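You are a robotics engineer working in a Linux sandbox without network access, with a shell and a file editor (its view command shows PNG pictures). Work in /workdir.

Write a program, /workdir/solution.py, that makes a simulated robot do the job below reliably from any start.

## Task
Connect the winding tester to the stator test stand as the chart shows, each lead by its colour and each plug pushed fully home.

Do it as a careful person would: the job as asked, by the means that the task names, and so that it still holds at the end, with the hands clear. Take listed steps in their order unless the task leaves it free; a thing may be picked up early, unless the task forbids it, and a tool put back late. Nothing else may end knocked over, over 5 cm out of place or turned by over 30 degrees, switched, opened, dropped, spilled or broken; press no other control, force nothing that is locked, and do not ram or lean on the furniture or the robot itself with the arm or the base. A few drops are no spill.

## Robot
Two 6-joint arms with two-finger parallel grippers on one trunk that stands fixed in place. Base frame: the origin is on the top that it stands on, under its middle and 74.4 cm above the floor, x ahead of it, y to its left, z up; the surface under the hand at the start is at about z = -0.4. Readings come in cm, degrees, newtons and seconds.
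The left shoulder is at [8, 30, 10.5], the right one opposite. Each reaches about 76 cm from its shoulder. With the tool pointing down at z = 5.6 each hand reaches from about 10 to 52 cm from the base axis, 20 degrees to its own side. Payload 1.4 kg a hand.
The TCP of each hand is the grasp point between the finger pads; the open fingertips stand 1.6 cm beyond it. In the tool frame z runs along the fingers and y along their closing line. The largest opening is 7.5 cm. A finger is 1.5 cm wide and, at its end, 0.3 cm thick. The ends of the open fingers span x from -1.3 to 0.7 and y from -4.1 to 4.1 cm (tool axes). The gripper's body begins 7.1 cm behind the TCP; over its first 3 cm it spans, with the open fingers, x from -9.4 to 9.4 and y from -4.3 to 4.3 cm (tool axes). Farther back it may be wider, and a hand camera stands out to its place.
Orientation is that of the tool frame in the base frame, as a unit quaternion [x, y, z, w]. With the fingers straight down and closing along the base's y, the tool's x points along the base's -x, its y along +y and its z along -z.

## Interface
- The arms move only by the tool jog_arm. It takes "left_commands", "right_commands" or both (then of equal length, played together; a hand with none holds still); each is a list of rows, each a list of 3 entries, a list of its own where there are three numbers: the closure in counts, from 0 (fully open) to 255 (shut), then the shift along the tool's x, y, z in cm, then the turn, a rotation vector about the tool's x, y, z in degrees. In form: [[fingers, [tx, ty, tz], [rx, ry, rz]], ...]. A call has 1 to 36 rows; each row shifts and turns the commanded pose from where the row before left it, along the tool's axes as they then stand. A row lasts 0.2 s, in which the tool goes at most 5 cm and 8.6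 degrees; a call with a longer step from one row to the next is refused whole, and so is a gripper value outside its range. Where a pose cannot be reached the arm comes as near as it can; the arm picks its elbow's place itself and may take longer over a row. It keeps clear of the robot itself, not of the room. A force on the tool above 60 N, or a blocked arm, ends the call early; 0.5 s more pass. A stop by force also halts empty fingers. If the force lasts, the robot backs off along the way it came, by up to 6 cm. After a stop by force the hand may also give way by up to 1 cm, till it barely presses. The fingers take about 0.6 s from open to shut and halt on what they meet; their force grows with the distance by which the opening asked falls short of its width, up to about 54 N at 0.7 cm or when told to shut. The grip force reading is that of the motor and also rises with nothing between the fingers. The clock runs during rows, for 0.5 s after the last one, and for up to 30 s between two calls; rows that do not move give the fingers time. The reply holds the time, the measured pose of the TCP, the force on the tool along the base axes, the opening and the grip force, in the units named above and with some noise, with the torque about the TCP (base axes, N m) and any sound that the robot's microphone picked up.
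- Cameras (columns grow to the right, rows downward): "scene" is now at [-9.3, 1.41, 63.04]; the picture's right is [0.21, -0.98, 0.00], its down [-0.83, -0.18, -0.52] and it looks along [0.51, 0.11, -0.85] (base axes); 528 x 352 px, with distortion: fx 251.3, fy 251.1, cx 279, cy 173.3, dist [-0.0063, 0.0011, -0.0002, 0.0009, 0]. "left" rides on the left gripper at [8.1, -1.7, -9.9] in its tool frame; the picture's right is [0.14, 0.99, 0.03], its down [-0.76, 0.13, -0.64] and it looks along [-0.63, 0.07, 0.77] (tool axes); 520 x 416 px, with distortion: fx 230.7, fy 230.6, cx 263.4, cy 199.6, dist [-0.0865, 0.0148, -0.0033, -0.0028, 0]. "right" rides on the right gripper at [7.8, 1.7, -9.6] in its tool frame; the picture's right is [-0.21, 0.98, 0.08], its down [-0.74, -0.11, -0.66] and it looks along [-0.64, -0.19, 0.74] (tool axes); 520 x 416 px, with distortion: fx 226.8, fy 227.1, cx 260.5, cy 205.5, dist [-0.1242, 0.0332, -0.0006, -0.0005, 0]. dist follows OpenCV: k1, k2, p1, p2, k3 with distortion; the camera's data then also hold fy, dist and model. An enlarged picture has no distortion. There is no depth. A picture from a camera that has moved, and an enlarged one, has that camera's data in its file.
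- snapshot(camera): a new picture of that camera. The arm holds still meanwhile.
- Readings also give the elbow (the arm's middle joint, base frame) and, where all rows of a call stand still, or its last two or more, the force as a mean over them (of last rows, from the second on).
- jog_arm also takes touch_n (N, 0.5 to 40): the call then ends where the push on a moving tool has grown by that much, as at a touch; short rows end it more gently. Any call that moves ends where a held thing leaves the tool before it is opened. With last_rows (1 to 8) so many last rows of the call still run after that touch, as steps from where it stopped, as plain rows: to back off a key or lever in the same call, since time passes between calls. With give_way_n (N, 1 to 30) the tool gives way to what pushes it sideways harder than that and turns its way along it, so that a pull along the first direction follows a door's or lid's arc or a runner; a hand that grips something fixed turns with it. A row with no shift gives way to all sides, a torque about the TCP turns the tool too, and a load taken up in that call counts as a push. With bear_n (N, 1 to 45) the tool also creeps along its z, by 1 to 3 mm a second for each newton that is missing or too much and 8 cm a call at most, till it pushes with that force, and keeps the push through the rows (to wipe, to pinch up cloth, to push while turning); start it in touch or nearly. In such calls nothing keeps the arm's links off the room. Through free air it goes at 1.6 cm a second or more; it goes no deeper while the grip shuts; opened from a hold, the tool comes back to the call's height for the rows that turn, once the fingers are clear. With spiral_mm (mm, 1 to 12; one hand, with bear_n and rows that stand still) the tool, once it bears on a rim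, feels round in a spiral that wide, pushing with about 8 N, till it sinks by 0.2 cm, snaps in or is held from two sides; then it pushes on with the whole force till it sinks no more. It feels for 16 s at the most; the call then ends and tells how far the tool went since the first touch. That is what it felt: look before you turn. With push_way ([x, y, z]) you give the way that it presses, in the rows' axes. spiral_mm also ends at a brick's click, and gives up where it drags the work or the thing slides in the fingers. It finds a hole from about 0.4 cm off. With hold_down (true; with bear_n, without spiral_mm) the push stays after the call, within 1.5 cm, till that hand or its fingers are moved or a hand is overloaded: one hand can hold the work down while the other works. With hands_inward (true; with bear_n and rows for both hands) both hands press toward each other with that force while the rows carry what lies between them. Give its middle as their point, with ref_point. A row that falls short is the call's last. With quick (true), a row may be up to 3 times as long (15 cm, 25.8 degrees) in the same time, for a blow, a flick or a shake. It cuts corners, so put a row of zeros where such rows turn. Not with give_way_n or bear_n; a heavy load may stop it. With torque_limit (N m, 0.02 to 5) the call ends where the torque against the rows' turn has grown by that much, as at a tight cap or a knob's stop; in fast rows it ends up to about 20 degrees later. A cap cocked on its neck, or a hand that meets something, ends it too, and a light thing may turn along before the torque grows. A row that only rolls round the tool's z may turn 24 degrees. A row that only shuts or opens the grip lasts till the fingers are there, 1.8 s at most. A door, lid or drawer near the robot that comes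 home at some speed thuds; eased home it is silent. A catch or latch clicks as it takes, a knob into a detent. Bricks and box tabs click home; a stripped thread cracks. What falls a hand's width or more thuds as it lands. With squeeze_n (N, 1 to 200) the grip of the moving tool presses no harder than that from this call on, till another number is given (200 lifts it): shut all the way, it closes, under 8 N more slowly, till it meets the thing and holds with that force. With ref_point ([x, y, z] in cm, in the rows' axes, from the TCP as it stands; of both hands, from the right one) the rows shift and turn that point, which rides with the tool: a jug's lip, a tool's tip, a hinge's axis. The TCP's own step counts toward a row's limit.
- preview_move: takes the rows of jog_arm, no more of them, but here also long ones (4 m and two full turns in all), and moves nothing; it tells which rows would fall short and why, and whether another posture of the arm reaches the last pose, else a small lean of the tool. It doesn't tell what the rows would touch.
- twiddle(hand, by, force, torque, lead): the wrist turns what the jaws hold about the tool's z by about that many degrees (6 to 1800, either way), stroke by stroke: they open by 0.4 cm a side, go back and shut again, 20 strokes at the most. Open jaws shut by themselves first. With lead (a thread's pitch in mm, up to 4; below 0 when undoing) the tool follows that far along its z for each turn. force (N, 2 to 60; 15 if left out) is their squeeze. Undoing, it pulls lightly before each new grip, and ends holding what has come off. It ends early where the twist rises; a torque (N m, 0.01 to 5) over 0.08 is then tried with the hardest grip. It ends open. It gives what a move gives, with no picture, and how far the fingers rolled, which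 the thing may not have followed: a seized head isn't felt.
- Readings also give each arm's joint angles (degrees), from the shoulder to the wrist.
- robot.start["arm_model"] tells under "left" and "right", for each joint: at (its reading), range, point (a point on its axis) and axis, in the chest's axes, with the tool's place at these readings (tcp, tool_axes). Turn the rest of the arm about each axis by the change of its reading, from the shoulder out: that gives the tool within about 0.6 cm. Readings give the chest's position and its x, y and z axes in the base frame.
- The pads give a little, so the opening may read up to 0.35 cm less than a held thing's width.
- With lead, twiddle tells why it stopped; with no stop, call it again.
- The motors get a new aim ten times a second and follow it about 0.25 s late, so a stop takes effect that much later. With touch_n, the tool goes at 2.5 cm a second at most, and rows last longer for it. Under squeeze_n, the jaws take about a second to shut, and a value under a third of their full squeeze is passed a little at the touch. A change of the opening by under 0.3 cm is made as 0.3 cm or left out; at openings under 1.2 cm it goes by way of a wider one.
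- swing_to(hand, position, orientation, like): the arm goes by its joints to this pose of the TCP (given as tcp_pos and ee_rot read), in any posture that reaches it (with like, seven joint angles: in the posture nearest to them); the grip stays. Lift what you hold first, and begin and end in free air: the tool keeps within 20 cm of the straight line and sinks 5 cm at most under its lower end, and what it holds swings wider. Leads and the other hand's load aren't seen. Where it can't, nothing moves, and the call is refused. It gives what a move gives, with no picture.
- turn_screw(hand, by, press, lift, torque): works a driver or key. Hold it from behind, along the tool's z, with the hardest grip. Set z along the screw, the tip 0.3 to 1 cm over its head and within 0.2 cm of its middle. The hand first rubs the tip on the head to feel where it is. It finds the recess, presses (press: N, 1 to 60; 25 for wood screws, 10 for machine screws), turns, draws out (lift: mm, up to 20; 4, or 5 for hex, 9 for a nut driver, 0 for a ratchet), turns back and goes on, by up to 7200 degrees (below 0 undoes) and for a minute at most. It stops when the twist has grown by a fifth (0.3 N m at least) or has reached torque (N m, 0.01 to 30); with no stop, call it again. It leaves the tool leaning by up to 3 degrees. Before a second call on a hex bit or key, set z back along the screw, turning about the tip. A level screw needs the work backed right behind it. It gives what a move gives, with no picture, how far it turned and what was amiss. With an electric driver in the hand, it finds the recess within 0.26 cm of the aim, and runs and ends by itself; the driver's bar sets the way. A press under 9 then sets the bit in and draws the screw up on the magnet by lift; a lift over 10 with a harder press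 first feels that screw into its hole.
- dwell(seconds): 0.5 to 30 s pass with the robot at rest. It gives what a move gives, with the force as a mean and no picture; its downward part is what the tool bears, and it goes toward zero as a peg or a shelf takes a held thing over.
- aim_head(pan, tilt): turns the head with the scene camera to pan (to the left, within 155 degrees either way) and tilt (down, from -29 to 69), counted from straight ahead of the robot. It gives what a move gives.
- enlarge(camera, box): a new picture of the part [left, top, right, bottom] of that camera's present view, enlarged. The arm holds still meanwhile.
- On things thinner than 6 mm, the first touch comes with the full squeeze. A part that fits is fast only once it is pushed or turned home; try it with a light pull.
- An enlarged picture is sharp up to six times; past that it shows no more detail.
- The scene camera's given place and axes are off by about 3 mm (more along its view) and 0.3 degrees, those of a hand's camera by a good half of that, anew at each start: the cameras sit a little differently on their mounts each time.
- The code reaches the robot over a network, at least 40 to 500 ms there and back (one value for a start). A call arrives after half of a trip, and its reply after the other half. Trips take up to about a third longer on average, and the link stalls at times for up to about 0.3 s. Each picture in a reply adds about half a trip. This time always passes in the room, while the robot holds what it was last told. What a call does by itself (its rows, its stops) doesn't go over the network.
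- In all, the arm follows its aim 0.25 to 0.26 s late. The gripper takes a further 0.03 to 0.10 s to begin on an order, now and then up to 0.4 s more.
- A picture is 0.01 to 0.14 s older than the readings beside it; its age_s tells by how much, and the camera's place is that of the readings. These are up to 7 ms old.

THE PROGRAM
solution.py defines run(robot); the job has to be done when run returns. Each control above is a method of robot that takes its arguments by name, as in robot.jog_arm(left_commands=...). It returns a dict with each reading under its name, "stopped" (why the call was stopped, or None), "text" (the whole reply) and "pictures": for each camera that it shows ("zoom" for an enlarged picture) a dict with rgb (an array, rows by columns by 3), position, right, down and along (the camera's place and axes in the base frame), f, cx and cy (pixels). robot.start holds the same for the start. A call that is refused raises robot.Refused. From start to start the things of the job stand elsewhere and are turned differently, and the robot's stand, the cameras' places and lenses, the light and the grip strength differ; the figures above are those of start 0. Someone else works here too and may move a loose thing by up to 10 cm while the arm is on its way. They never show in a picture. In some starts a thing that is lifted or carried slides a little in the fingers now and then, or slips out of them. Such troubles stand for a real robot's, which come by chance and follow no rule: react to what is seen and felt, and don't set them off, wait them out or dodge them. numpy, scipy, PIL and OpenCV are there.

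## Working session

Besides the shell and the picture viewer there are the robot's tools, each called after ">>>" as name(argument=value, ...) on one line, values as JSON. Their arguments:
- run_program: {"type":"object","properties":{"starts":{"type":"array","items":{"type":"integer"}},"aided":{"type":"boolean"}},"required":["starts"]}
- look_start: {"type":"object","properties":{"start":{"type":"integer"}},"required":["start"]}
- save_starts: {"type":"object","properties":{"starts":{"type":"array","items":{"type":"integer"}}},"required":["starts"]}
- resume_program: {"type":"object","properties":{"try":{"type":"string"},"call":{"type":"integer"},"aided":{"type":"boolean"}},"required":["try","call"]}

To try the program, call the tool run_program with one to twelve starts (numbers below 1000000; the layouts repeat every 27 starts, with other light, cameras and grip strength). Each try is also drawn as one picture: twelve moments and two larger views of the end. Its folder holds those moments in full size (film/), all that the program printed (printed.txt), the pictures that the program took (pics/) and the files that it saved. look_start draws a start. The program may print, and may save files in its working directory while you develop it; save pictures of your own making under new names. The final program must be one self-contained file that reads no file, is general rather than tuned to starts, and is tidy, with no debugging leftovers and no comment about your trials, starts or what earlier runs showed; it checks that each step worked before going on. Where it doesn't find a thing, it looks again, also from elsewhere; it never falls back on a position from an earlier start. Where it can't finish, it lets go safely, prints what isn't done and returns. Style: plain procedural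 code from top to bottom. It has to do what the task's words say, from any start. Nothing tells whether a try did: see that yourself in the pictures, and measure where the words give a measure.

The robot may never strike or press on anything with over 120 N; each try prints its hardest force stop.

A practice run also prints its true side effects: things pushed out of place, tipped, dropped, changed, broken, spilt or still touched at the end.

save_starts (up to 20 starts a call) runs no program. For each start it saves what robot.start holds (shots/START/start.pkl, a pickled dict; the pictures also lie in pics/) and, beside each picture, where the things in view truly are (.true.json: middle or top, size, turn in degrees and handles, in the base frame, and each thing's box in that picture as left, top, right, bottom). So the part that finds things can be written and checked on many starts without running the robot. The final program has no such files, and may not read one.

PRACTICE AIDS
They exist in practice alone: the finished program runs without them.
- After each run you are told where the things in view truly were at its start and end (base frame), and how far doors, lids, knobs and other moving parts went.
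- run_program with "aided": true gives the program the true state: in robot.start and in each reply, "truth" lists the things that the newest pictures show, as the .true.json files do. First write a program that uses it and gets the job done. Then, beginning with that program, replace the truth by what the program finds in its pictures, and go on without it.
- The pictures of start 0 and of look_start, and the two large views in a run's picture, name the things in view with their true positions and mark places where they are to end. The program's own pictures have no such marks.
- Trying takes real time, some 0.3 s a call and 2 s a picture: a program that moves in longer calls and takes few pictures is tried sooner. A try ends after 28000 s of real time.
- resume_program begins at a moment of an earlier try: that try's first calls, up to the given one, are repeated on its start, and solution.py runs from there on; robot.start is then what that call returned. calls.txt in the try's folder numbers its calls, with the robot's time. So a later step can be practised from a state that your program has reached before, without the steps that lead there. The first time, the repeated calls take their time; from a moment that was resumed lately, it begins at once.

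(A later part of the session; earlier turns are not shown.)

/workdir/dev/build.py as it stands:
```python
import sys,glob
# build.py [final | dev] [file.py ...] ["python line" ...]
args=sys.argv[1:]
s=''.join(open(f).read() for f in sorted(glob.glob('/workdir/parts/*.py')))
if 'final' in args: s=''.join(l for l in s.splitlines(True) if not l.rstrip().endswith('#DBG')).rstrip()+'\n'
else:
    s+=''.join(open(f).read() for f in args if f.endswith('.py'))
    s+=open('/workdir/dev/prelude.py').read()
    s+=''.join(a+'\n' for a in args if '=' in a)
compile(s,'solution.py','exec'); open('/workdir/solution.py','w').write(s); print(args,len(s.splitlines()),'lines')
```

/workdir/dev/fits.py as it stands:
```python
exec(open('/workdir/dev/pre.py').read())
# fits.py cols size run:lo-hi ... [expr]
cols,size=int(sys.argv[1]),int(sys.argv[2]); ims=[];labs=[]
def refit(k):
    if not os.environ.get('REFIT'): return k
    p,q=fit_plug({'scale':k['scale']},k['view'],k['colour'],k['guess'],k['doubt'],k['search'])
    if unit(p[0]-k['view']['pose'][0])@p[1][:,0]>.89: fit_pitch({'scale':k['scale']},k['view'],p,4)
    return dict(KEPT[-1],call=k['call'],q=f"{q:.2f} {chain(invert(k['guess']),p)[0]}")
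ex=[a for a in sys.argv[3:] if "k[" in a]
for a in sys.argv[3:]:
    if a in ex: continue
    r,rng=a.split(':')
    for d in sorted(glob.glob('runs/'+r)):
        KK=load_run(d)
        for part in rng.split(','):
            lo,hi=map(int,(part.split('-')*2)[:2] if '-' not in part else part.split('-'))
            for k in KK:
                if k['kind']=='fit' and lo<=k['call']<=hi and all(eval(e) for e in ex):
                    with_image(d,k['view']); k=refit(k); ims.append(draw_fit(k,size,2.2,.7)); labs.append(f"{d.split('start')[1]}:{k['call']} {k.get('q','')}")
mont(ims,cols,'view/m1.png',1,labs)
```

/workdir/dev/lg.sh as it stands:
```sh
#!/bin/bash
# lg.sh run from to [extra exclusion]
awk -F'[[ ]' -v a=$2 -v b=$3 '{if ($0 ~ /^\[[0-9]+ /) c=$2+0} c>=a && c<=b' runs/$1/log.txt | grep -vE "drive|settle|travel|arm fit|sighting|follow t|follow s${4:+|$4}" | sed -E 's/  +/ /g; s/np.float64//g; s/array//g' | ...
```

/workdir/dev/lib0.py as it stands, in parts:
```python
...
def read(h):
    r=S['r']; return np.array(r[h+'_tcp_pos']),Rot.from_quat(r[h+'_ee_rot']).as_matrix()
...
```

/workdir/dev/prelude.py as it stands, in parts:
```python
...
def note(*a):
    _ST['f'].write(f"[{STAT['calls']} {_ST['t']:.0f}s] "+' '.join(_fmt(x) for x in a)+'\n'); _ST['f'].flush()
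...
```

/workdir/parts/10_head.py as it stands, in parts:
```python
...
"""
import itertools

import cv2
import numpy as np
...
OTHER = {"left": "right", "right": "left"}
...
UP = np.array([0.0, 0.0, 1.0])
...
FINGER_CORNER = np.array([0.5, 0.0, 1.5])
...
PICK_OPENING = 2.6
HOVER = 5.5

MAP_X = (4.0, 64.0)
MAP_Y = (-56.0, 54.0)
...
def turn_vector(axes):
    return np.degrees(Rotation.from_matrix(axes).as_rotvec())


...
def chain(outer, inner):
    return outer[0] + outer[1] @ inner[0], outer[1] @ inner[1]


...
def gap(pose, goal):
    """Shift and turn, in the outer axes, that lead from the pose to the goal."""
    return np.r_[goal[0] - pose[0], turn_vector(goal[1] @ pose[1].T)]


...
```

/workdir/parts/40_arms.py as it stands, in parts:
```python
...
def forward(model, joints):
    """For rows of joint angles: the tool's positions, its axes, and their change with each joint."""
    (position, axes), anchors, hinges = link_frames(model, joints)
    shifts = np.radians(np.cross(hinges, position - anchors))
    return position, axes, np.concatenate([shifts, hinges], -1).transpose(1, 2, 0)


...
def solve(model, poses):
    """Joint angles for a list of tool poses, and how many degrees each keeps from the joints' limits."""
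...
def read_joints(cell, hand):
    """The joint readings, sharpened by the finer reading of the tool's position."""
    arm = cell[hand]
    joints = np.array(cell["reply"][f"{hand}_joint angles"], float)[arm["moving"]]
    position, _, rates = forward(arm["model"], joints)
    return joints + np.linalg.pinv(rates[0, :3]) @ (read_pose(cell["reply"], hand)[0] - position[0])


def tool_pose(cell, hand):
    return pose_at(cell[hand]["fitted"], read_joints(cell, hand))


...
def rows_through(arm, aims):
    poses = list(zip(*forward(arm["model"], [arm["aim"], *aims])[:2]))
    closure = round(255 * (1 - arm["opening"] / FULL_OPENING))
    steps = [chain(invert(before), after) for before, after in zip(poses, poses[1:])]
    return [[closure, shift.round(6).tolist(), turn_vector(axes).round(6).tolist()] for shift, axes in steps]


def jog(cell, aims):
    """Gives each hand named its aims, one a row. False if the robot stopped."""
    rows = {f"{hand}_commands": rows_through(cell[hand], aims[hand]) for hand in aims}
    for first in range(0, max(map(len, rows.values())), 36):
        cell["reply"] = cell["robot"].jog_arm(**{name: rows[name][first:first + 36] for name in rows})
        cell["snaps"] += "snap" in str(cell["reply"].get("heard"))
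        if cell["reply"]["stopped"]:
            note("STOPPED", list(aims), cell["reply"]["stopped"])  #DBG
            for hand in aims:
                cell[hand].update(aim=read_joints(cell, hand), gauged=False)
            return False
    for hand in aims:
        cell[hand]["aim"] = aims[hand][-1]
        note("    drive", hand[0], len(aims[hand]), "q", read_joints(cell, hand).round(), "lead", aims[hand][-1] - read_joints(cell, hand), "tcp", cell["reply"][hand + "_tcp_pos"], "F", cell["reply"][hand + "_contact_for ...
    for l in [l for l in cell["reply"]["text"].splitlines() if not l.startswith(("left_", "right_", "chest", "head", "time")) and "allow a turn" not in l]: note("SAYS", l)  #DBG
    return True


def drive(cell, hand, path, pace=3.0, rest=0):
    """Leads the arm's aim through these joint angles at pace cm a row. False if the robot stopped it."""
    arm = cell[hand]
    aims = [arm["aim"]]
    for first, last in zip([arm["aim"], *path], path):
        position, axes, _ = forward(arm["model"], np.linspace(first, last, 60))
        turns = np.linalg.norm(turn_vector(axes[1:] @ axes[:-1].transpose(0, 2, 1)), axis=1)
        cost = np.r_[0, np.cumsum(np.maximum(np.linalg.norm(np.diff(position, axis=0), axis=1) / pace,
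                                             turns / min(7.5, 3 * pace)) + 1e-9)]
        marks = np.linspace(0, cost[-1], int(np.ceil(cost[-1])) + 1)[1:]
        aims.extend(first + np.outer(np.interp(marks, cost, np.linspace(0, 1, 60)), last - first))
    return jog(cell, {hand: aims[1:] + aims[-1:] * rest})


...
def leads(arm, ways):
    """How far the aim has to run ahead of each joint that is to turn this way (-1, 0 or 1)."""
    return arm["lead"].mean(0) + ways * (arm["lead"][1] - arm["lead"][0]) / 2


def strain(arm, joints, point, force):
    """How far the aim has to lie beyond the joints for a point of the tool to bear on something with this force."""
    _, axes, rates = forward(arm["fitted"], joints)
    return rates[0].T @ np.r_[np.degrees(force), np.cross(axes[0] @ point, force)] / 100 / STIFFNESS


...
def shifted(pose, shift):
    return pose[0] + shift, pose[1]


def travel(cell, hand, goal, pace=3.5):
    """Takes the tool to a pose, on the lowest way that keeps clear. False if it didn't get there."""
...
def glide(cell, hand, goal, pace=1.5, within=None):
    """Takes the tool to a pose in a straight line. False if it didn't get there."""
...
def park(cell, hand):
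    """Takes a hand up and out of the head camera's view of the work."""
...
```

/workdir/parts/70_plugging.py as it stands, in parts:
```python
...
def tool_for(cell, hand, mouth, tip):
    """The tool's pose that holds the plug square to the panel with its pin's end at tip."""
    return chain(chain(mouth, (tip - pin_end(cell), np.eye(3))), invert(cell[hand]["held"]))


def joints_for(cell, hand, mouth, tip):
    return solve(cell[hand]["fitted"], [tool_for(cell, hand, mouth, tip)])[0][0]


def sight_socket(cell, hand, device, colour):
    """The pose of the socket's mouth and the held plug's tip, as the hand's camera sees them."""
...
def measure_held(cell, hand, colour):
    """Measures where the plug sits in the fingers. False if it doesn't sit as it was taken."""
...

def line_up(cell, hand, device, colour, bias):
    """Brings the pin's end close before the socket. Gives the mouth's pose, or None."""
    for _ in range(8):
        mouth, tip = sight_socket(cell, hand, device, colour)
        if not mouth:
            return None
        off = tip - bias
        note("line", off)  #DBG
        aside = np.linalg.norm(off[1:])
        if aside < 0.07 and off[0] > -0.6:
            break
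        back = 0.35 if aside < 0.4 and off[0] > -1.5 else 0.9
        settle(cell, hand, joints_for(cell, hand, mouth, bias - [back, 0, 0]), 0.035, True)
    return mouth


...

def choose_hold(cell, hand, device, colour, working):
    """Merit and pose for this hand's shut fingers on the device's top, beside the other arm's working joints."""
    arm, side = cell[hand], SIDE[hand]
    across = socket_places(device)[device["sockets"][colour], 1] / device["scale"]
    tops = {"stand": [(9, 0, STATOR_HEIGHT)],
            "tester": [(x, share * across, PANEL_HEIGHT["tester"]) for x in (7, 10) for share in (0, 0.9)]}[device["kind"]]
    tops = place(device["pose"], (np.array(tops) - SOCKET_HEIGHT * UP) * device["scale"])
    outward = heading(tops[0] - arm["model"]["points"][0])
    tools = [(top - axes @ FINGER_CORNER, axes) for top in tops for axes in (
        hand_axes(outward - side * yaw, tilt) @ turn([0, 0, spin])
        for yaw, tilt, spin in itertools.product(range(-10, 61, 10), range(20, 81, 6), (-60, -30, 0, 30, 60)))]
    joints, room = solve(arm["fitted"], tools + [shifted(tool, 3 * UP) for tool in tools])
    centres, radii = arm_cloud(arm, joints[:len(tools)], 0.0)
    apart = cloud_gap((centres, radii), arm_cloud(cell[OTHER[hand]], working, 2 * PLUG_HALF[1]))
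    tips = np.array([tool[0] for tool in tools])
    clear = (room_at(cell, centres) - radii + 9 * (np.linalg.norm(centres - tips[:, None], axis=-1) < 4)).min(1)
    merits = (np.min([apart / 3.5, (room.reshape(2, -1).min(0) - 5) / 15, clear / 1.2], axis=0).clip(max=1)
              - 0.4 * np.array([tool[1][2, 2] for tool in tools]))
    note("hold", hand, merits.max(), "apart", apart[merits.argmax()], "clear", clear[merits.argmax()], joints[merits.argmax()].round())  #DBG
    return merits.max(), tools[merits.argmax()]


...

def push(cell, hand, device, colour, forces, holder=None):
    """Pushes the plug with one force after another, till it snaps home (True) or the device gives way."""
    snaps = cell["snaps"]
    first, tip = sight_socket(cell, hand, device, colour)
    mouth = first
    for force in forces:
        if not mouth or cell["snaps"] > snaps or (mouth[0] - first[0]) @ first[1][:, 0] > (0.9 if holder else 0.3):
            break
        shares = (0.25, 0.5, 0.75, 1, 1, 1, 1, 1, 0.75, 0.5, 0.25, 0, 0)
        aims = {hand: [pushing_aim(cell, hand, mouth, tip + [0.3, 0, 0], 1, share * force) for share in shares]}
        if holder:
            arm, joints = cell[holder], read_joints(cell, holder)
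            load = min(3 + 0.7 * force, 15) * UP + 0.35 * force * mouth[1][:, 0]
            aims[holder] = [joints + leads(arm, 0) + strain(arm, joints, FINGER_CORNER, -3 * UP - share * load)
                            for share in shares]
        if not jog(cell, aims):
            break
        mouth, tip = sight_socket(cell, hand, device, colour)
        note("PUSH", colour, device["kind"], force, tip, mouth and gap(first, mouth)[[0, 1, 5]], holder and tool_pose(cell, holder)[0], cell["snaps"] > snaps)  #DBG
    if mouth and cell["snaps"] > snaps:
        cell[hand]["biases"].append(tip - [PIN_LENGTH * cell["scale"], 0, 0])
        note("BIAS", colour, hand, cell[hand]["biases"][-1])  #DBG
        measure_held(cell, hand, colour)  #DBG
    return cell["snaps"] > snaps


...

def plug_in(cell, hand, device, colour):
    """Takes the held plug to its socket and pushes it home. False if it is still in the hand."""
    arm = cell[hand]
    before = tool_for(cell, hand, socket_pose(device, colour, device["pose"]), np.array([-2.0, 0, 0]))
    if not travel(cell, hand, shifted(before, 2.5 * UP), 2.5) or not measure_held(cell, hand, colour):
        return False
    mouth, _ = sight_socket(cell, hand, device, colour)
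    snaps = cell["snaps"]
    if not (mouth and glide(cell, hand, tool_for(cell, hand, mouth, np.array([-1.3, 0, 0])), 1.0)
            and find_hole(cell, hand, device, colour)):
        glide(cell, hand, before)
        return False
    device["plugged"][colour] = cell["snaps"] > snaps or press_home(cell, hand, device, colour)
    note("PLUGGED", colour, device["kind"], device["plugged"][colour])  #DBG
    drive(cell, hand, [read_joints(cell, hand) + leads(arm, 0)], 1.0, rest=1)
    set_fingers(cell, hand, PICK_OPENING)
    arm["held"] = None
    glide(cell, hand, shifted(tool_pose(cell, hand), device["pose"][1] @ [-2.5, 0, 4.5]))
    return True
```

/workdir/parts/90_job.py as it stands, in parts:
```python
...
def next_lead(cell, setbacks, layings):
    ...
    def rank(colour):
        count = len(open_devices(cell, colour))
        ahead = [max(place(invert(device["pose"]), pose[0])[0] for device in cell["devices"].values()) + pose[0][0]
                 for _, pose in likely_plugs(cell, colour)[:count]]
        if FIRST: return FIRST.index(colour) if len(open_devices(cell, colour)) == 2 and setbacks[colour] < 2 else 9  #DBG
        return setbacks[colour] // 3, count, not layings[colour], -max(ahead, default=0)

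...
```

View /workdir/view/m1.png

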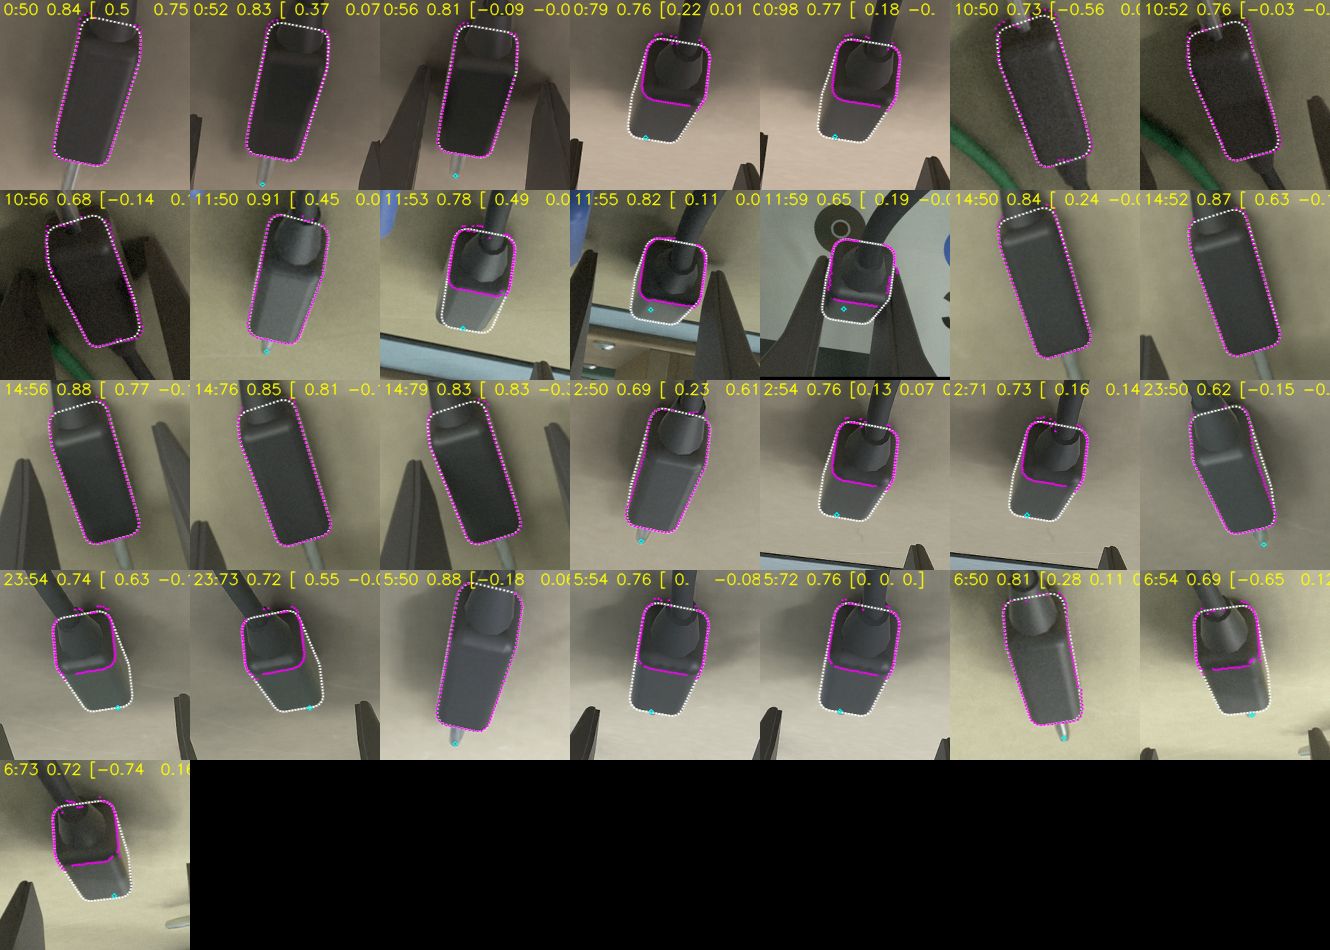

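```bash
cd /workdir && REFIT=1 python3 dev/fits.py 8 150 '017_start*:40-75' "k['colour']=='black'" "k['doubt'][2]<.1" >/dev/null; grep -h "SAYS" runs/01[6-9]_start*/log.txt | grep -v "heard: snap" | sed -E 's/^\[[0-9]+ [0-9]+s\]//' | cut -c1-330 | sort | uniq -c | sort -rn | head -8; dev/lg.sh 017_start14 48 110 "candidate|hold |hands|line" | cut -c1-130 | head -40
```

```text
      2  SAYS right hand out of reach, approached as far as the arm can: row 1 (row 1: joint 4 at its end (1 is at the shoulder); short by 1.7 cm and 6.0 degrees)
      1  SAYS right hand out of reach, approached as far as the arm can: row 6 (row 6: the arm would meet the robot's body; short by 1.3 cm and 3.0 degrees)
      1  SAYS right hand out of reach, approached as far as the arm can: row 5 (row 5: the arm would meet the robot's body; short by 1.4 cm and 3.0 degrees)
      1  SAYS right hand out of reach, approached as far as the arm can: row 4 (row 4: the arm would meet the other arm; short by 0.4 cm and 1.0 degrees)
      1  SAYS right hand out of reach, approached as far as the arm can: row 27 (row 27: the arm would meet the other arm; short by 1.4 cm and 2.0 degrees)
      1  SAYS right hand out of reach, approached as far as the arm can: row 10 (row 10: joint 4 at its end (1 is at the shoulder); short by 1.3 cm and 2.0 degrees)
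      1  SAYS right hand out of reach, approached as far as the arm can: row 1 (row 1: joint 4 at its end (1 is at the shoulder); short by 1.6 cm and 6.0 degrees)
      1  SAYS left hand out of reach, approached as far as the arm can: row 6 (row 6: the arm would meet the robot's body; short by 0.4 cm and 0.0 degrees)
[48 61s] ready? [-3.6 -7.75] 0.00
[48 61s] ready? [-0.98 -0.98] 3.51
[48 61s] grip [((1.0080000715255737), 'left', ([[180., 14., 0., 0.]]))]
[48 61s] grip [((1.7040000715255736), 'right', ([[0., 0., 0., 0.]]))]
[48 61s] == RELAY black right for right
[50 72s] sight black 2.00 0 off [-0.5 0.16 1.07] [2.83 0.62 0.9 ] 0.65
[52 74s] sight black 0.80 0 off [-0.19 0.04 0.06] [ 2.51 0.98 -0.5 ] 0.66
[56 80s] sight black 0.50 0 off [-0.2 0.06 0.04] [3.1 1.5 0.32] 0.58
[56 80s] rel [ 0.09 -0.14 -0.08] [0.6, -0.9, -1.0]
[57 82s] TAKE FAILED 0.00
[59 86s] SETBACK black
[59 86s] #### ROUND 2 {'tester': {}, 'stand': {}}
[70 89s] ready? [-3.6 -7.75] 0.00
[70 89s] ready? [-0.98 -0.98] 3.51
[70 89s] grip [((1.0080000715255737), 'left', ([[180., 14., 0., 0.]]))]
[70 89s] grip [((1.7040000715255736), 'right', ([[0., 0., 0., 0.]]))]
[70 89s] == RELAY black right for right
[72 100s] sight black 2.00 0 off [-0.59 0.19 1.14] [3.15 0.82 0.67] 0.67
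[76 105s] sight black 0.80 0 off [-0.01 0.07 -0.02] [ 3.06 1.33 -0.4 ] 0.59
[79 109s] sight black 0.50 0 off [-0.23 -0.01 0.03] [2.86 1.49 0.14] 0.59
[79 109s] rel [ 0.21 0.08 -0.06] [0.7, 0.3, -0.4]
[80 111s] TAKE FAILED 0.00
[82 115s] SETBACK black
[82 115s] #### ROUND 3 {'tester': {}, 'stand': {}}
[93 119s] ready? [-0.86 -0.35] 3.73
[93 119s] ready? [-1.76 -7.75] 0.00
[93 119s] grip [((1.31652353072875), 'left', ([[ 0. , 14. , 0. , 0.8]]))]
[93 119s] grip [((1.5677500524520873), 'right', ([[0., 0., 0., 0.]]))]
[93 119s] == RELAY blue right for right
[95 130s] sight blue 2.00 0 off [ 0.12 0.01 -0.17] [-2.45 -0.65 1.08] 0.85
[97 132s] sight blue 0.80 0 off [0.15 0.03 0.06] [-2.14 -1.03 -0.28] 0.85
[101 138s] sight blue 0.50 0 off [-0.22 0.03 0.09] [-1.86 -1.03 0.17] 0.89
[101 138s] rel [ 0.25 -0.07 -0.03] [-2.3, 0.3, 0.8]
[103 142s] spot [ 27.5 -36.5 -75. ] 2.30 2.37
[107 152s] #### ROUND 4 {'tester': {}, 'stand': {}}
```

View /workdir/view/m1.png

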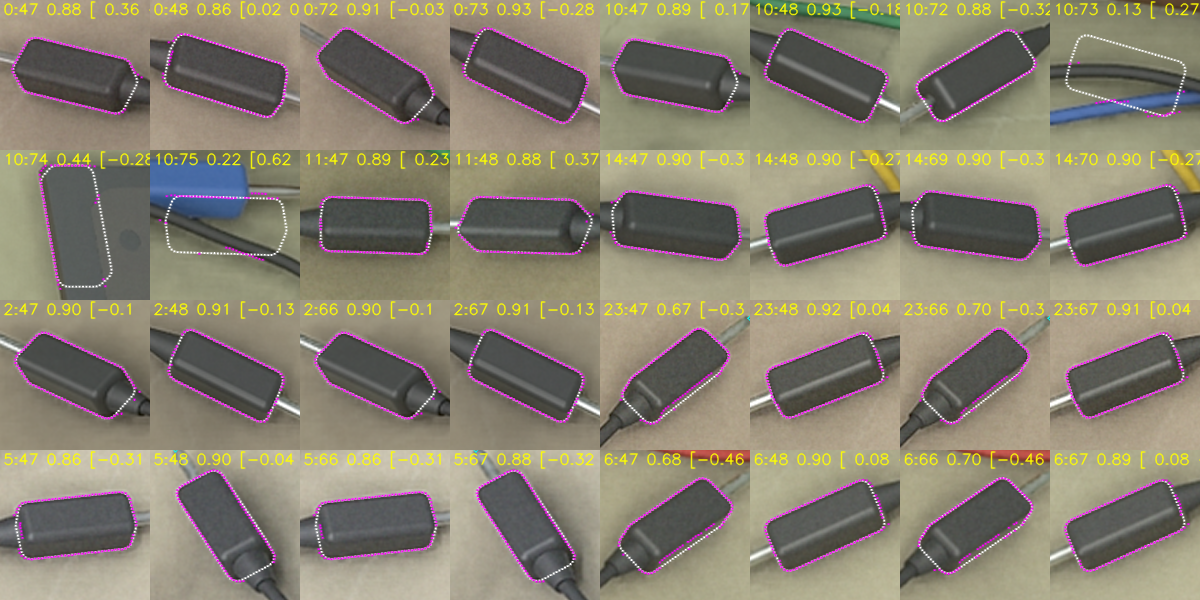

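```bash
cd /workdir && grep -h -B2 -A2 "out of reach" runs/019_start*/log.txt runs/016_start*/log.txt runs/017_start{0,2,6,10,11,14,23}/log.txt | sed -E 's/  +/ /g' | cut -c1-190 | head -34; grep -h "sight" runs/01[67]_start*/log.txt | grep -v black | grep -v sighting | sed -E 's/[][]/ /g' | awk '$NF>0.45{s[$5]=s[$5]" "$10} END{for(k in s) print k, s[k]}' | cut -c1-600
```

```text
[145 277s] drive r 4 q [-14. -3. 138. 18. 85. -3.] lead [1.09 5.22 5.03 6.69 0.8 0.89] tcp [34.57, -35.96, 0.46] F [-3.5, -1.9, 27.3] w 0.00
[146 278s] drive r 9 q [-14. -3. 139. 18. 85. -4.] lead [ 1.06 7.33 9.45 17.42 -0.33 -0.3 ] tcp [34.34, -35.83, 0.31] F [2.9, -3.2, 36.0] w 0.00
[146 278s] SAYS right hand out of reach, approached as far as the arm can: row 6 (row 6: the arm would meet the robot's body; short by 1.3 cm and 3.0 degrees)
[147 282s] drive r 12 q [-15. -5. 139. 16. 85. -4.] lead [-1.15 3.57 3.36 2.41 2.43 -0.38] tcp [35.04, -36.39, 1.04] F [-2.4, 3.5, 17.9] w 0.00
[148 283s] drive r 4 q [-15. -5. 139. 16. 85. -3.] lead [-0.52 3.24 2.55 0.98 2.48 0.06] tcp [35.08, -36.39, 1.07] F [-4.8, 1.8, 14.0] w 0.00
--
[153 262s] drive r 4 q [-14. -12. 150. 1. 88. 0.] lead [0.92 5.05 5.47 9.36 0.61 0.82] tcp [34.95, -36.3, 1.07] F [-6.0, -2.1, 27.3] w 0.00
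[154 264s] drive r 10 q [-14. -13. 151. 1. 88. 0.] lead [ 1.03 7.89 9.44 22.35 -0.88 -0.33] tcp [34.7, -36.25, 0.98] F [-0.3, -2.9, 31.2] w 0.00
[154 264s] SAYS right hand out of reach, approached as far as the arm can: row 5 (row 5: the arm would meet the robot's body; short by 1.4 cm and 3.0 degrees)
[155 267s] drive r 13 q [-15. -14. 152. -2. 87. 1.] lead [-0.97 3.62 3.37 6.17 2.74 -0.83] tcp [35.5, -36.71, 1.96] F [-2.9, 5.1, 12.2] w 0.00
[156 269s] drive r 5 q [-14. -14. 152. -2. 87. 2.] lead [-0.64 3.38 2.77 4.13 2.17 -0.6 ] tcp [35.55, -36.64, 2.03] F [-3.8, 1.4, 12.2] w 0.00
--
[550 726s] travel left 0.00 0 11.26 [13.15 20.31 6.98]
[551 735s] drive l 13 q [ 45. -35. 138. 77. 100. 92.] lead [ 7.47 -0.54 3.37 0.74 1.58 10.17] tcp [13.85, 20.1, 8.08] F [4.0, -0.2, 2.3] w 3.60
[551 735s] SAYS left hand out of reach, approached as far as the arm can: row 11 (row 11: the arm would meet the robot's body; short by 1.6 cm and 2.0 degrees)
[552 735s] sight yellow 2.00 0 off [-0.48 0.11 0.39] [ 1. -0.38 -0.83] 0.90
[553 738s] drive l 8 q [ 48. -34. 144. 69. 100. 96.] lead [ 6.12 0.52 3.25 -0.52 0.91 7.42] tcp [13.58, 19.49, 4.88] F [1.5, 1.5, 2.5] w 3.60
--
[556 741s] sight yellow 0.80 0 off [-0.01 -0.03 -0.13] [ 0.9 -0.48 0.2 ] 0.89
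[557 742s] drive l 9 q [ 48. -33. 148. 66. 101. 95.] lead [ 7.99 1.37 5.12 -2.66 0. 10.24] tcp [13.62, 19.93, 3.27] F [1.7, 1.0, 1.7] w 2.59
[557 742s] SAYS left hand out of reach, approached as far as the arm can: row 6 (row 6: the arm would meet the robot's body; short by 0.4 cm and 0.0 degrees)
[558 744s] drive l 5 q [ 48. -33. 148. 65. 101. 95.] lead [ 7.62 1.3 4.92 -2.34 0.25 9.87] tcp [13.51, 19.86, 3.06] F [-1.0, -0.8, 1.8] w 2.59
[558 744s] settle left [ 6.71 0.81 3.38 -1.98 0.02 8.92] -> [ 6.22 0.64 2.96 -1.54 0.1 8.42] lead [ 7.62 1.3 4.92 -2.34 0.25 9.87]
--
[240 314s] travel right -0.10 6 10.61 [55.69 9.86 14.36]
[241 321s] drive r 33 q [ 34. 36. 57. 31. 41. -33.] lead [ -3.41 25.82 -31.42 8.91 -4.69 -5.24] tcp [47.55, 10.63, 22.16] F [-9.3, -4.9, -4.3] w 0.00
[241 321s] SAYS right hand out of reach, approached as far as the arm can: row 27 (row 27: the arm would meet the other arm; short by 1.4 cm and 2.0 degrees)
[243 326s] drive r 38 q [ 37. 24. 64. 32. 45. -30.] lead [ -7.06 34.7 -22.56 -3.94 -8.98 -8.15] tcp [42.27, 10.15, 28.42] F [7.5, 3.1, 4.4] w 0.00
[243 326s] touch [-11.97 -1.46 15.88] [55.69 9.86 11.36]
0.50  -0.02 0.09 -0.03 -0.37 0.17 0.1 0.09 -0.01 -0.07 0.02 0.02 -0. -0.33 -0.23 -0.11 0.01 0.03 -0.06 -0.11 -0.06 0.02 -0.05 -0.12 0.05 0.07 -0. 0.09 0.09 -0.02 -0.06 0. -0.04 -0.03 -0.03 -0.1 -0.08 -0.01 0.01 0. 0.02 0.13 0.07 0.13 -0.47 -0.42 -0.17 0.04 0.05 -0.08
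0.80  0.09 0.14 0.12 0.2 -0.15 0.08 0.25 0.07 -0.03 0.04 0.29 0.06 0.12 0.11 0.27 -0. 0.08 0.07 0.06 0.39 0.14 0.14 -0.02 0.04 0.45 0.41 0.42 0.06 0.52 0.14 0.3 0.14 0.66 0.98 -0.05 0.21 0.11 0.09 0.01 0.09 0.15 -0.05 0.64 0.02 0. -0.03 0.01 -0.09 0.02 -0.03 -0.13
2.00  -0.18 -0.75 -0.28 -0.24 -0.2 -0.21 -0.17 -0.6 -0.3 -0.05 0.07 -0.14 -0.29 -0.37 -0.42 -0.22 -0.38 -0.13 -0.21 0.13 0.24 -0.37 -0.1 -0.18 0.38 0.1 -0.63 -0.19 -0.69 -0.17 -0.24 -0.61 -0.37 -0.22 -0.2 -0.34 0.35 -0.43 -0.21 -0.25 -0.21 -0.22 -0.23 -0.19 -0.38 0.07 0.44 0.44 -0.11 0.09 0.15 0.18 -0.24 -0.35 0.39
```

```bash
cd /workdir && python3 - <<'EOF'
p='parts/40_arms.py'; s=open(p).read()
old=s[s.index('def jog(cell, aims):'):s.index('def drive(cell')]
new='''def jog(cell, hand, aims):
    """Gives the arm these aims, one a row. False if the robot stopped it or let it fall short."""
    arm = cell[hand]
    for first in range(0, len(aims), 36):
        part = aims[first:first + 36]
        reply = cell["reply"] = cell["robot"].jog_arm(**{f"{hand}_commands": rows_through(arm, part)})
        cell["snaps"] += "snap" in str(reply.get("heard"))
        for l in [l for l in reply["text"].splitlines() if not l.startswith(("left_", "right_", "chest", "head", "time")) and "allow a turn" not in l]: note("SAYS", l)  #DBG
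        short = re.search(r"out of reach.*?row (\\d+)", reply["text"])
        if reply["stopped"] or short:
            note("STOPPED", hand, reply["stopped"])  #DBG
            around = short and [arm["aim"], *part][int(short[1]) - 1:int(short[1]) + 1]
            arm.update(aim=read_joints(cell, hand) if reply["stopped"] else np.mean(around, axis=0), gauged=False)
            return False
        arm["aim"] = part[-1]
    note("    drive", hand[0], len(aims), "q", read_joints(cell, hand).round(), "lead", aims[-1] - read_joints(cell, hand), "tcp", reply[hand + "_tcp_pos"], "F", reply[hand + "_contact_force"], "w", reply[hand + "_width"])  #DBG
    return True


'''
s=s.replace(old,new).replace("return jog(cell, {hand: aims[1:] + aims[-1:] * rest})","return jog(cell, hand, aims[1:] + aims[-1:] * rest)")
open(p,'w').write(s)
p='parts/10_head.py'; s=open(p).read(); s=s.replace("import itertools\n","import itertools\nimport re\n"); open(p,'w').write(s)
p='parts/70_plugging.py'; s=open(p).read()
old=s[s.index('def line_up('):s.index('def choose_hold(')]
new='''def inward_rates(arm, joints, mouth):
    """How many degrees each joint turns for a cm that the plug goes in."""
    return np.linalg.solve(forward(arm["fitted"], joints)[2][0], np.r_[mouth[1][:, 0], 0, 0, 0])


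def run_up(cell, hand, mouth, tip, ways):
    """Backs off and brings the pin's end to tip, each joint turning the way it will turn going in."""
    arm, goal = cell[hand], joints_for(cell, hand, mouth, tip)
    back = goal - ways * np.maximum(0.6 * np.abs(inward_rates(arm, goal, mouth)), 0.7)
    path = [read_joints(cell, hand) + leads(arm, -ways), back + leads(arm, -ways), back + leads(arm, ways)]
    return drive(cell, hand, path + list(np.linspace(back, goal, 4)[1:] + leads(arm, ways)), 1.5, rest=1)


def shove(cell, hand, mouth, force):
    """Pushes the plug on with this force, rocking the joints through their friction so that the pin doesn't bind."""
    arm, joints = cell[hand], read_joints(cell, hand)
    rates = inward_rates(arm, joints, mouth)
    aim = joints + 0.15 * rates + strain(arm, joints, arm["held"][0], force * mouth[1][:, 0])
    return drive(cell, hand, [aim + leads(arm, way * np.sign(rates)) for way in (0, 1, 1, -1, -1, 0, 1, 1, 1, 0)], 2.0)


def find_hole(cell, hand, device, colour, mouth):
    """Feeds the pin into the socket, drawing back after each miss. Gives the mouth's pose, or None."""
    arm = cell[hand]
    ways = np.sign(inward_rates(arm, joints_for(cell, hand, mouth, np.zeros(3)), mouth))
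    trim, across = np.zeros(3), np.array([0, 1, 1])
    for count, (aside, up) in enumerate(HOLE_SEARCH):
        wanted = np.array([-0.85, aside, up + 0.1])
        for _ in range(4):
            if not run_up(cell, hand, mouth, wanted + trim, ways):
                return None
            mouth, tip = sight_socket(cell, hand, device, colour)
            if not mouth:
                return None
            note("line", tip - wanted)  #DBG
            trim -= (0.9 if np.linalg.norm(tip - wanted) > 0.35 else 0.55) * (tip - wanted)
            if np.linalg.norm((tip - wanted) * across) < 0.14:
                break
        if count % 3 == 2 and not measure_held(cell, hand, colour):
            return None
        drive(cell, hand, [joints_for(cell, hand, mouth, wanted + trim + [1.3, 0, 0]) + leads(arm, ways)], 0.25, rest=1)
        for force in (2.5, 4.0, None):
            mouth, tip = sight_socket(cell, hand, device, colour)
            note("FED", colour, device["kind"], "wanted", wanted, "tip", tip)  #DBG
            if not mouth or tip[0] > 0.25:
                return mouth
            if not force or np.linalg.norm((tip - wanted) * across) > 0.22 or not shove(cell, hand, mouth, force):
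                break
        trim -= 0.3 * np.clip(tip - wanted, -0.3, 0.3) * across
    return None


'''
s=s.replace(old,new)
old=s[s.index('def push(cell'):s.index('def plug_in(')]
new='''def relax(cell, hand):
    return drive(cell, hand, [read_joints(cell, hand) + leads(cell[hand], 0)], 2.0, rest=1)


def push(cell, hand, device, colour, forces, give):
    """Pushes with one force after another, till the plug snaps home (True) or the device has given so many cm."""
    snaps = cell["snaps"]
    mouth = first = sight_socket(cell, hand, device, colour)[0]
    for force in forces:
        if not mouth or (mouth[0] - first[0]) @ first[1][:, 0] > give + 0.015 * force:
            break
        if not shove(cell, hand, mouth, force) or cell["snaps"] > snaps:
            note("SNAP", colour, device["kind"], force, [(tip, mouth and gap(first, mouth)[[0, 1, 5]]) for mouth, tip in [sight_socket(cell, hand, device, colour)]])  #DBG
            break
        mouth, tip = sight_socket(cell, hand, device, colour)
        note("PUSH", colour, device["kind"], force, tip, mouth and gap(first, mouth)[[0, 1, 5]], mouth and turn_vector(mouth[1].T @ chain(tool_pose(cell, hand), cell[hand]["held"])[1]).round(1))  #DBG
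    relax(cell, hand)
    return cell["snaps"] > snaps


def press_home(cell, hand, device, colour):
    """Pushes the plug till it snaps home. If the device gives way, the other hand holds it."""
    if push(cell, hand, device, colour, (2, 3, 4, 5, 6, 7, 8, 9, 10, 12, 14, 16, 18, 22), 0.3):
        return True
    other, home = OTHER[hand], False
    merit, hold = choose_hold(cell, other, device, colour, read_joints(cell, hand))
    cell[other]["opening"] = 0.0
    if merit > 0.3 and travel(cell, other, shifted(hold, 3 * UP)):
        if glide(cell, other, shifted(hold, -0.9 * UP), 0.7):
            joints = read_joints(cell, other)
            load = strain(cell[other], joints, FINGER_CORNER, -16 * UP - 3 * device["pose"][1][:, 0])
            note("touch", tool_pose(cell, other)[0] - hold[0], hold[0])  #DBG
            drive(cell, other, [joints + leads(cell[other], 0) + load], 1.5, rest=1)
            note("press", tool_pose(cell, other)[0] - hold[0], cell["reply"][other + "_contact_force"])  #DBG
            home = push(cell, hand, device, colour, (6, 8, 10, 12, 14, 16, 18, 21, 24, 28), 0.9)
            note("after", tool_pose(cell, other)[0] - hold[0])  #DBG
            relax(cell, other)
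        glide(cell, other, shifted(hold, 3 * UP))
    park(cell, other)
    return home


'''
s=s.replace(old,new)
s=s.replace("tool_for(cell, hand, mouth, np.array([-1.3, 0, 0])), 1.0)\n            and find_hole(cell, hand, device, colour)):","tool_for(cell, hand, mouth, np.array([-1.3, 0, 0])), 1.0)\n            and find_hole(cell, hand, device, colour, mouth)):")
s=s.replace("    drive(cell, hand, [read_joints(cell, hand) + leads(arm, 0)], 1.0, rest=1)\n","    relax(cell, hand)\n")
open(p,'w').write(s)
p='parts/10_head.py'; s=open(p).read()
s=s.replace("HOVER = 5.5\n","""HOVER = 5.5
HOLE_SEARCH = ((0, 0), (0, 0), (0, 0), (0, 0.1), (0, -0.1), (0, 0), (0.12, 0), (-0.12, 0), (0, 0.25), (0, -0.25))
""")
open(p,'w').write(s)
EOF
python3 dev/build.py 'MAXR[0]=8' 'FIRST[:]=["black","blue","red","yellow","green"]' 'ONLY[:]=["stand"]'; sed -i 's/if FIRST: return FIRST.index(colour) if len(open_devices(cell, colour)) == 2 and setbacks\[colour\] < 2 else 9/if FIRST: return FIRST.index(colour) if setbacks[colour] < 2 else 9/' parts/90_job.py; python3 dev/build.py 'MAXR[0]=9' 'FIRST[:]=["black","blue","red","yellow","green"]'
```

```text
['MAXR[0]=8', 'FIRST[:]=["black","blue","red","yellow","green"]', 'ONLY[:]=["stand"]'] 1450 lines
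['MAXR[0]=9', 'FIRST[:]=["black","blue","red","yellow","green"]'] 1449 lines
```

>>> run_program(starts=[0,2,5,6,11,23])

```text
start 0: the program ran to its end; ended at 789 s after 465 calls; force stops 0; side effects: none; picture: runs/020_start0/film.png
truly, at the start (base frame, cm): red test lead middle [29.7, -1.5, -0.1]; red plug middle [34.5, 23.6, 0.3], turned -155.0 degrees; red plug middle [26.2, -25.6, 0.3], turned -178.0 degrees; yellow test lead middle [20.8, 9.6, -0.1]; yellow plug middle [22.6, 35.0, 0.3], turned -155.0 degrees; yellow plug middle [21.7, -16.2, 0.3], turned -84.0 degrees; blue test lead middle [39.2, 8.8, -0.1]; blue plug middle [42.8, 34.1, 0.3], turned -35.0 degrees; blue plug middle [36.9, -16.9, 0.3], turned -52.0 degrees; black test lead middle [24.5, 2.0, -0.1]; black plug middle [28.8, 26.2, 0.3], turned -85.0 degrees; black plug middle [13.9, -19.6, 0.3], turned -178.0 degrees; green test lead middle [34.1, -6.0, 0.0]; green plug middle [42.7, 18.6, 0.3], turned -144.0 degrees; green plug middle [28.9, -30.7, 0.3], turned -22.0 degrees; stator test stand middle [46.5, -19.6, 6.7], turned -96.0 degrees
truly, at the end (base frame, cm): red test lead middle [30.2, 0.7, 0.4]; red plug middle [35.2, 24.0, 0.3], turned -46.0 degrees; red plug middle [40.1, -15.0, 3.5], turned -105.0 degrees; yellow test lead middle [29.6, 6.6, 0.3]; yellow plug middle [23.4, 30.8, 0.3], turned 105.0 degrees; yellow plug middle [22.6, -15.4, 0.3], turned -99.0 degrees; blue test lead middle [38.3, 5.9, 0.5]; blue plug middle [48.0, 13.3, 3.5], turned -105.0 degrees; blue plug middle [36.9, -17.1, 0.3], turned -178.0 degrees; black test lead middle [34.5, -7.7, 1.5]; black plug middle [46.7, 9.2, 3.5], turned -105.0 degrees; black plug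 middle [39.3, -27.8, 3.4], turned -100.0 degrees; green test lead middle [33.9, -6.0, 0.0]; green plug middle [42.6, 18.6, 0.3], turned -147.0 degrees; green plug middle [28.9, -30.7, 0.3], turned -25.0 degrees; winding tester middle [55.5, 10.7, 5.1], turned -109.0 degrees

start 2: the program ran to its end; ended at 1040 s after 580 calls; force stops 0; side effects: none; picture: runs/020_start2/film.png
truly, at the start (base frame, cm): red test lead middle [31.4, 12.7, 0.3]; red plug middle [29.0, 37.0, 0.6], turned -92.0 degrees; red plug middle [27.9, -11.6, 0.5], turned -19.0 degrees; yellow test lead middle [23.1, -2.8, 0.1]; yellow plug middle [20.5, 22.5, 0.5], turned -49.0 degrees; yellow plug middle [19.8, -28.6, 0.5], turned 129.0 degrees; blue test lead middle [40.1, -7.3, 0.1]; blue plug middle [45.5, 17.1, 0.5], turned -72.0 degrees; blue plug middle [35.1, -32.7, 0.5], turned 64.0 degrees; black test lead middle [24.8, 13.8, 0.2]; black plug middle [37.0, 36.8, 0.5], turned -158.0 degrees; black plug middle [12.6, -9.2, 0.5], turned -15.0 degrees; green test lead middle [38.3, -1.0, 0.2]; green plug middle [39.0, 23.4, 0.5], turned -36.0 degrees; green plug middle [27.2, -20.2, 0.5], turned 65.0 degrees; stator test stand middle [47.5, -15.2, 6.7], turned -97.0 degrees
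truly, at the end (base frame, cm): red test lead middle [30.8, 12.1, 0.3]; red plug middle [28.4, 37.3, 0.6], turned -96.0 degrees; red plug middle [31.9, -13.7, 0.5], turned 105.0 degrees; yellow test lead middle [29.7, -5.6, 0.7]; yellow plug middle [23.7, 18.8, 0.5], turned -129.0 degrees; yellow plug middle [29.6, -30.8, 0.6], turned -78.0 degrees; blue test lead middle [40.0, -7.3, 0.1]; blue plug middle [45.5, 17.1, 0.5], turned -71.0 degrees; blue plug middle [35.1, -32.7, 0.5], turned -26.0 degrees; black test lead middle [35.3, -5.1, 1.5]; black plug middle [48.4, 11.5, 3.5], turned -34.0 degrees; black plug middle [40.7, -23.3, 3.5], turned 115.0 degrees; green test lead middle [38.2, -1.0, 0.2]; green plug middle [39.0, 23.5, 0.5], turned -69.0 degrees; green plug middle [27.2, -20.4, 0.5], turned -61.0 degrees; stator test stand middle [48.6, -15.1, 6.7], turned -91.0 degrees

start 5: the program ran to its end; ended at 838 s after 567 calls; force stops 1, the hardest at 280 N; side effects: none; picture: runs/020_start5/film.png
truly, at the start (base frame, cm): red test lead middle [28.7, 17.7, -0.3]; red plug middle [29.0, 41.1, 0.2], turned -66.0 degrees; red plug middle [28.5, -8.3, -0.1], turned 7.0 degrees; yellow test lead middle [24.3, 11.7, -0.6]; yellow plug middle [18.5, -12.5, -0.1], turned 86.0 degrees; blue test lead middle [41.4, 13.7, -0.6]; blue plug middle [45.9, 39.5, -0.1], turned -150.0 degrees; blue plug middle [37.1, -12.1, -0.1], turned -38.0 degrees; black test lead middle [28.1, 12.7, -0.6]; black plug middle [34.6, 35.7, -0.1], turned 155.0 degrees; black plug middle [25.3, -12.3, -0.1], turned -23.0 degrees; green test lead middle [34.5, 3.8, -0.6]; green plug middle [37.6, 26.2, -0.1], turned -81.0 degrees; green plug middle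 [28.7, -19.3, -0.1], turned -77.0 degrees; winding tester middle [52.6, 21.0, 4.7], turned -100.0 degrees; stator test stand middle [49.0, -12.3, 6.4], turned -93.0 degrees
truly, at the end (base frame, cm): red test lead middle [31.1, 11.2, 0.1]; red plug middle [28.0, 34.7, 0.4], turned -6.0 degrees; red plug middle [42.2, -7.5, 3.0], turned -115.0 degrees; yellow test lead middle [24.1, 11.7, -0.6]; yellow plug middle [19.7, 36.8, -0.1], turned 143.0 degrees; yellow plug middle [18.5, -12.6, -0.1], turned -147.0 degrees; blue test lead middle [27.6, 13.5, 0.3]; blue plug middle [34.8, -2.7, 0.0], turned -17.0 degrees; black test lead middle [28.4, 11.0, -0.4]; black plug middle [33.7, 34.6, -0.1], turned -126.0 degrees; black plug middle [24.9, -13.8, -0.1], turned -19.0 degrees; green test lead middle [34.6, 3.6, -0.6]; green plug middle [28.6, -19.3, -0.1], turned -77.0 degrees; stator test stand middle [50.5, -12.6, 6.4], turned -95.0 degrees; winding tester middle [52.6, 21.0, 4.7], turned -100.0 degrees; connection chart middle [70.1, 9.4, 13.5], turned -98.0 degrees

start 6: the program ran to its end; ended at 614 s after 498 calls; force stops 0; side effects: none; picture: runs/020_start6/film.png
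truly, at the start (base frame, cm): red test lead middle [29.5, -15.1, -0.4]; red plug middle [30.2, 11.0, -0.2], turned -136.0 degrees; red plug middle [28.2, -41.2, -0.2], turned 4.0 degrees; yellow test lead middle [15.1, -3.3, -0.6]; yellow plug middle [13.7, 20.4, -0.2], turned -57.0 degrees; yellow plug middle [15.2, -26.9, -0.2], turned -55.0 degrees; blue test lead middle [37.9, -7.1, -0.6]; blue plug middle [39.7, 19.0, -0.2], turned -160.0 degrees; blue plug middle [36.3, -33.1, -0.2], turned -9.0 degrees; black test lead middle [25.9, -7.1, -0.6]; black plug middle [20.4, 16.4, -0.2], turned 177.0 degrees; black plug middle [25.5, -29.0, -0.2], turned 17.0 degrees; green test lead middle [27.2, -6.6, -0.2]; green plug middle [25.4, 17.8, -0.2], turned -93.0 degrees; green plug middle [30.9, -29.9, -0.2], turned -150.0 degrees; stator test stand middle [47.0, -24.9, 6.2], turned -87.0 degrees
truly, at the end (base frame, cm): red test lead middle [29.3, -15.1, -0.5]; red plug middle [30.3, 11.0, -0.2], turned -120.0 degrees; red plug middle [27.9, -41.2, -0.2], turned 40.0 degrees; yellow test lead middle [15.1, -3.3, -0.6]; yellow plug middle [13.7, 20.4, -0.2], turned -57.0 degrees; yellow plug middle [15.2, -26.9, -0.2], turned -55.0 degrees; blue test lead middle [29.0, -11.0, 1.2]; blue plug middle [45.3, 2.4, 3.1], turned 129.0 degrees; blue plug middle [33.0, -22.3, 1.2], turned 75.0 degrees; black test lead middle [30.7, -13.0, 1.5]; black plug middle [45.4, -1.9, 2.9], turned 2.0 degrees; black plug middle [33.6, -25.5, 2.9], turned 66.0 degrees; green test lead middle [29.3, -7.0, -0.5]; green plug middle [25.4, 18.2, -0.2], turned 6.0 degrees; green plug middle [31.9, -32.6, -0.2], turned -175.0 degrees; phase separator middle [29.2, 43.2, 3.9],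 turned -93.0 degrees

start 11: the program ran to its end; ended at 634 s after 395 calls; force stops 0; side effects: none; picture: runs/020_start11/film.png
truly, at the start (base frame, cm): red test lead middle [30.3, 10.3, 0.2]; red plug middle [32.5, 36.1, 0.2], turned -110.0 degrees; red plug middle [28.4, -15.6, 0.2], turned -76.0 degrees; yellow test lead middle [20.5, 9.0, -0.1]; yellow plug middle [20.8, 30.9, 0.2], turned -46.0 degrees; yellow plug middle [9.5, -12.6, 0.2], turned -156.0 degrees; blue test lead middle [33.7, 17.7, 0.0]; blue plug middle [27.3, 39.9, 0.2], turned -21.0 degrees; blue plug middle [34.7, -4.5, 0.2], turned 103.0 degrees; black test lead middle [24.1, 18.5, -0.2]; black plug middle [23.3, -7.5, 0.2], turned -67.0 degrees; green test lead middle [30.0, 2.0, 0.2]; green plug middle [39.5, 25.0, 0.2], turned 173.0 degrees; green plug middle [24.2, -22.2, 0.2], turned -31.0 degrees; winding tester middle [50.8, 16.8, 4.8], turned -93.0 degrees; stator test stand middle [47.4, -13.2, 6.4], turned -77.0 degrees
truly, at the end (base frame, cm): red test lead middle [31.2, 9.7, 0.9]; red plug middle [43.8, 25.5, 3.3], turned 75.0 degrees; red plug middle [28.3, -15.3, 0.2], turned -92.0 degrees; yellow test lead middle [21.8, 8.4, -0.2]; yellow plug middle [21.8, 31.5, 0.2], turned 41.0 degrees; yellow plug middle [8.8, -13.2, 0.2], turned 110.0 degrees; blue test lead middle [37.2, 15.8, 1.3]; blue plug middle [43.4, 17.2, 3.3], turned 85.0 degrees; blue plug middle [36.9, 2.9, 0.3], turned 144.0 degrees; black test lead middle [33.6, -5.3, 0.9]; black plug middle [43.2, 13.0, 3.3], turned -84.0 degrees; black plug middle [42.0, -22.9, 3.3], turned -171.0 degrees; green test lead middle [29.9, 2.1, 0.2]; green plug middle [39.5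, 25.0, 0.2], turned 170.0 degrees; green plug middle [24.2, -22.2, 0.2], turned -40.0 degrees; winding tester middle [50.8, 16.8, 4.8], turned -93.0 degrees

start 23: the program ran to its end; ended at 704 s after 468 calls; force stops 0; side effects: none; picture: runs/020_start23/film.png
truly, at the start (base frame, cm): red test lead middle [30.5, 0.5, -0.6]; red plug middle [27.6, 26.3, -0.3], turned 176.0 degrees; red plug middle [33.5, -25.3, -0.3], turned 154.0 degrees; yellow test lead middle [27.6, -16.5, -0.6]; yellow plug middle [18.3, 7.7, -0.3], turned 166.0 degrees; yellow plug middle [36.9, -40.8, -0.3], turned -135.0 degrees; blue test lead middle [38.5, 3.0, -0.5]; blue plug middle [38.6, 28.9, -0.3], turned 172.0 degrees; blue plug middle [35.0, -22.7, -0.3], turned -42.0 degrees; black test lead middle [25.3, -2.9, -0.6]; black plug middle [23.4, 22.2, -0.3], turned -153.0 degrees; black plug middle [26.2, -27.2, -0.3], turned -151.0 degrees; green test lead middle [37.2, -11.3, -0.5]; green plug middle [31.8, 12.9, -0.3], turned 10.0 degrees; green plug middle [41.7, -35.1, -0.3], turned -128.0 degrees; stator test stand middle [53.2, -15.6, 5.9], turned -95.0 degrees
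truly, at the end (base frame, cm): red test lead middle [30.5, 0.5, -0.6]; red plug middle [27.6, 26.3, -0.3], turned 136.0 degrees; red plug middle [33.5, -25.3, -0.3], turned 83.0 degrees; yellow test lead middle [27.6, -16.5, -0.6]; yellow plug middle [18.3, 7.8, -0.3], turned 149.0 degrees; yellow plug middle [36.9, -40.8, -0.3], turned 148.0 degrees; blue test lead middle [35.5, -3.2, 0.6]; blue plug middle [44.1, 13.5, 2.8], turned -93.0 degrees; blue plug middle [47.1, -20.2, 2.8], turned 125.0 degrees; black test lead middle [28.7, -9.8, 0.2]; black plug middle [7.0, 2.8, -0.3], turned -157.0 degrees; black plug middle [47.4, -24.3, 2.7], turned 121.0 degrees; green test lead middle [37.3, -11.3, -0.5]; green plug middle [31.6, 12.9, -0.3], turned 6.0 degrees; green plug middle [41.7, -35.1, -0.3], turned -126.0 degrees; stator test stand middle [55.3, -15.9, 5.9], turned -88.0 degrees
```

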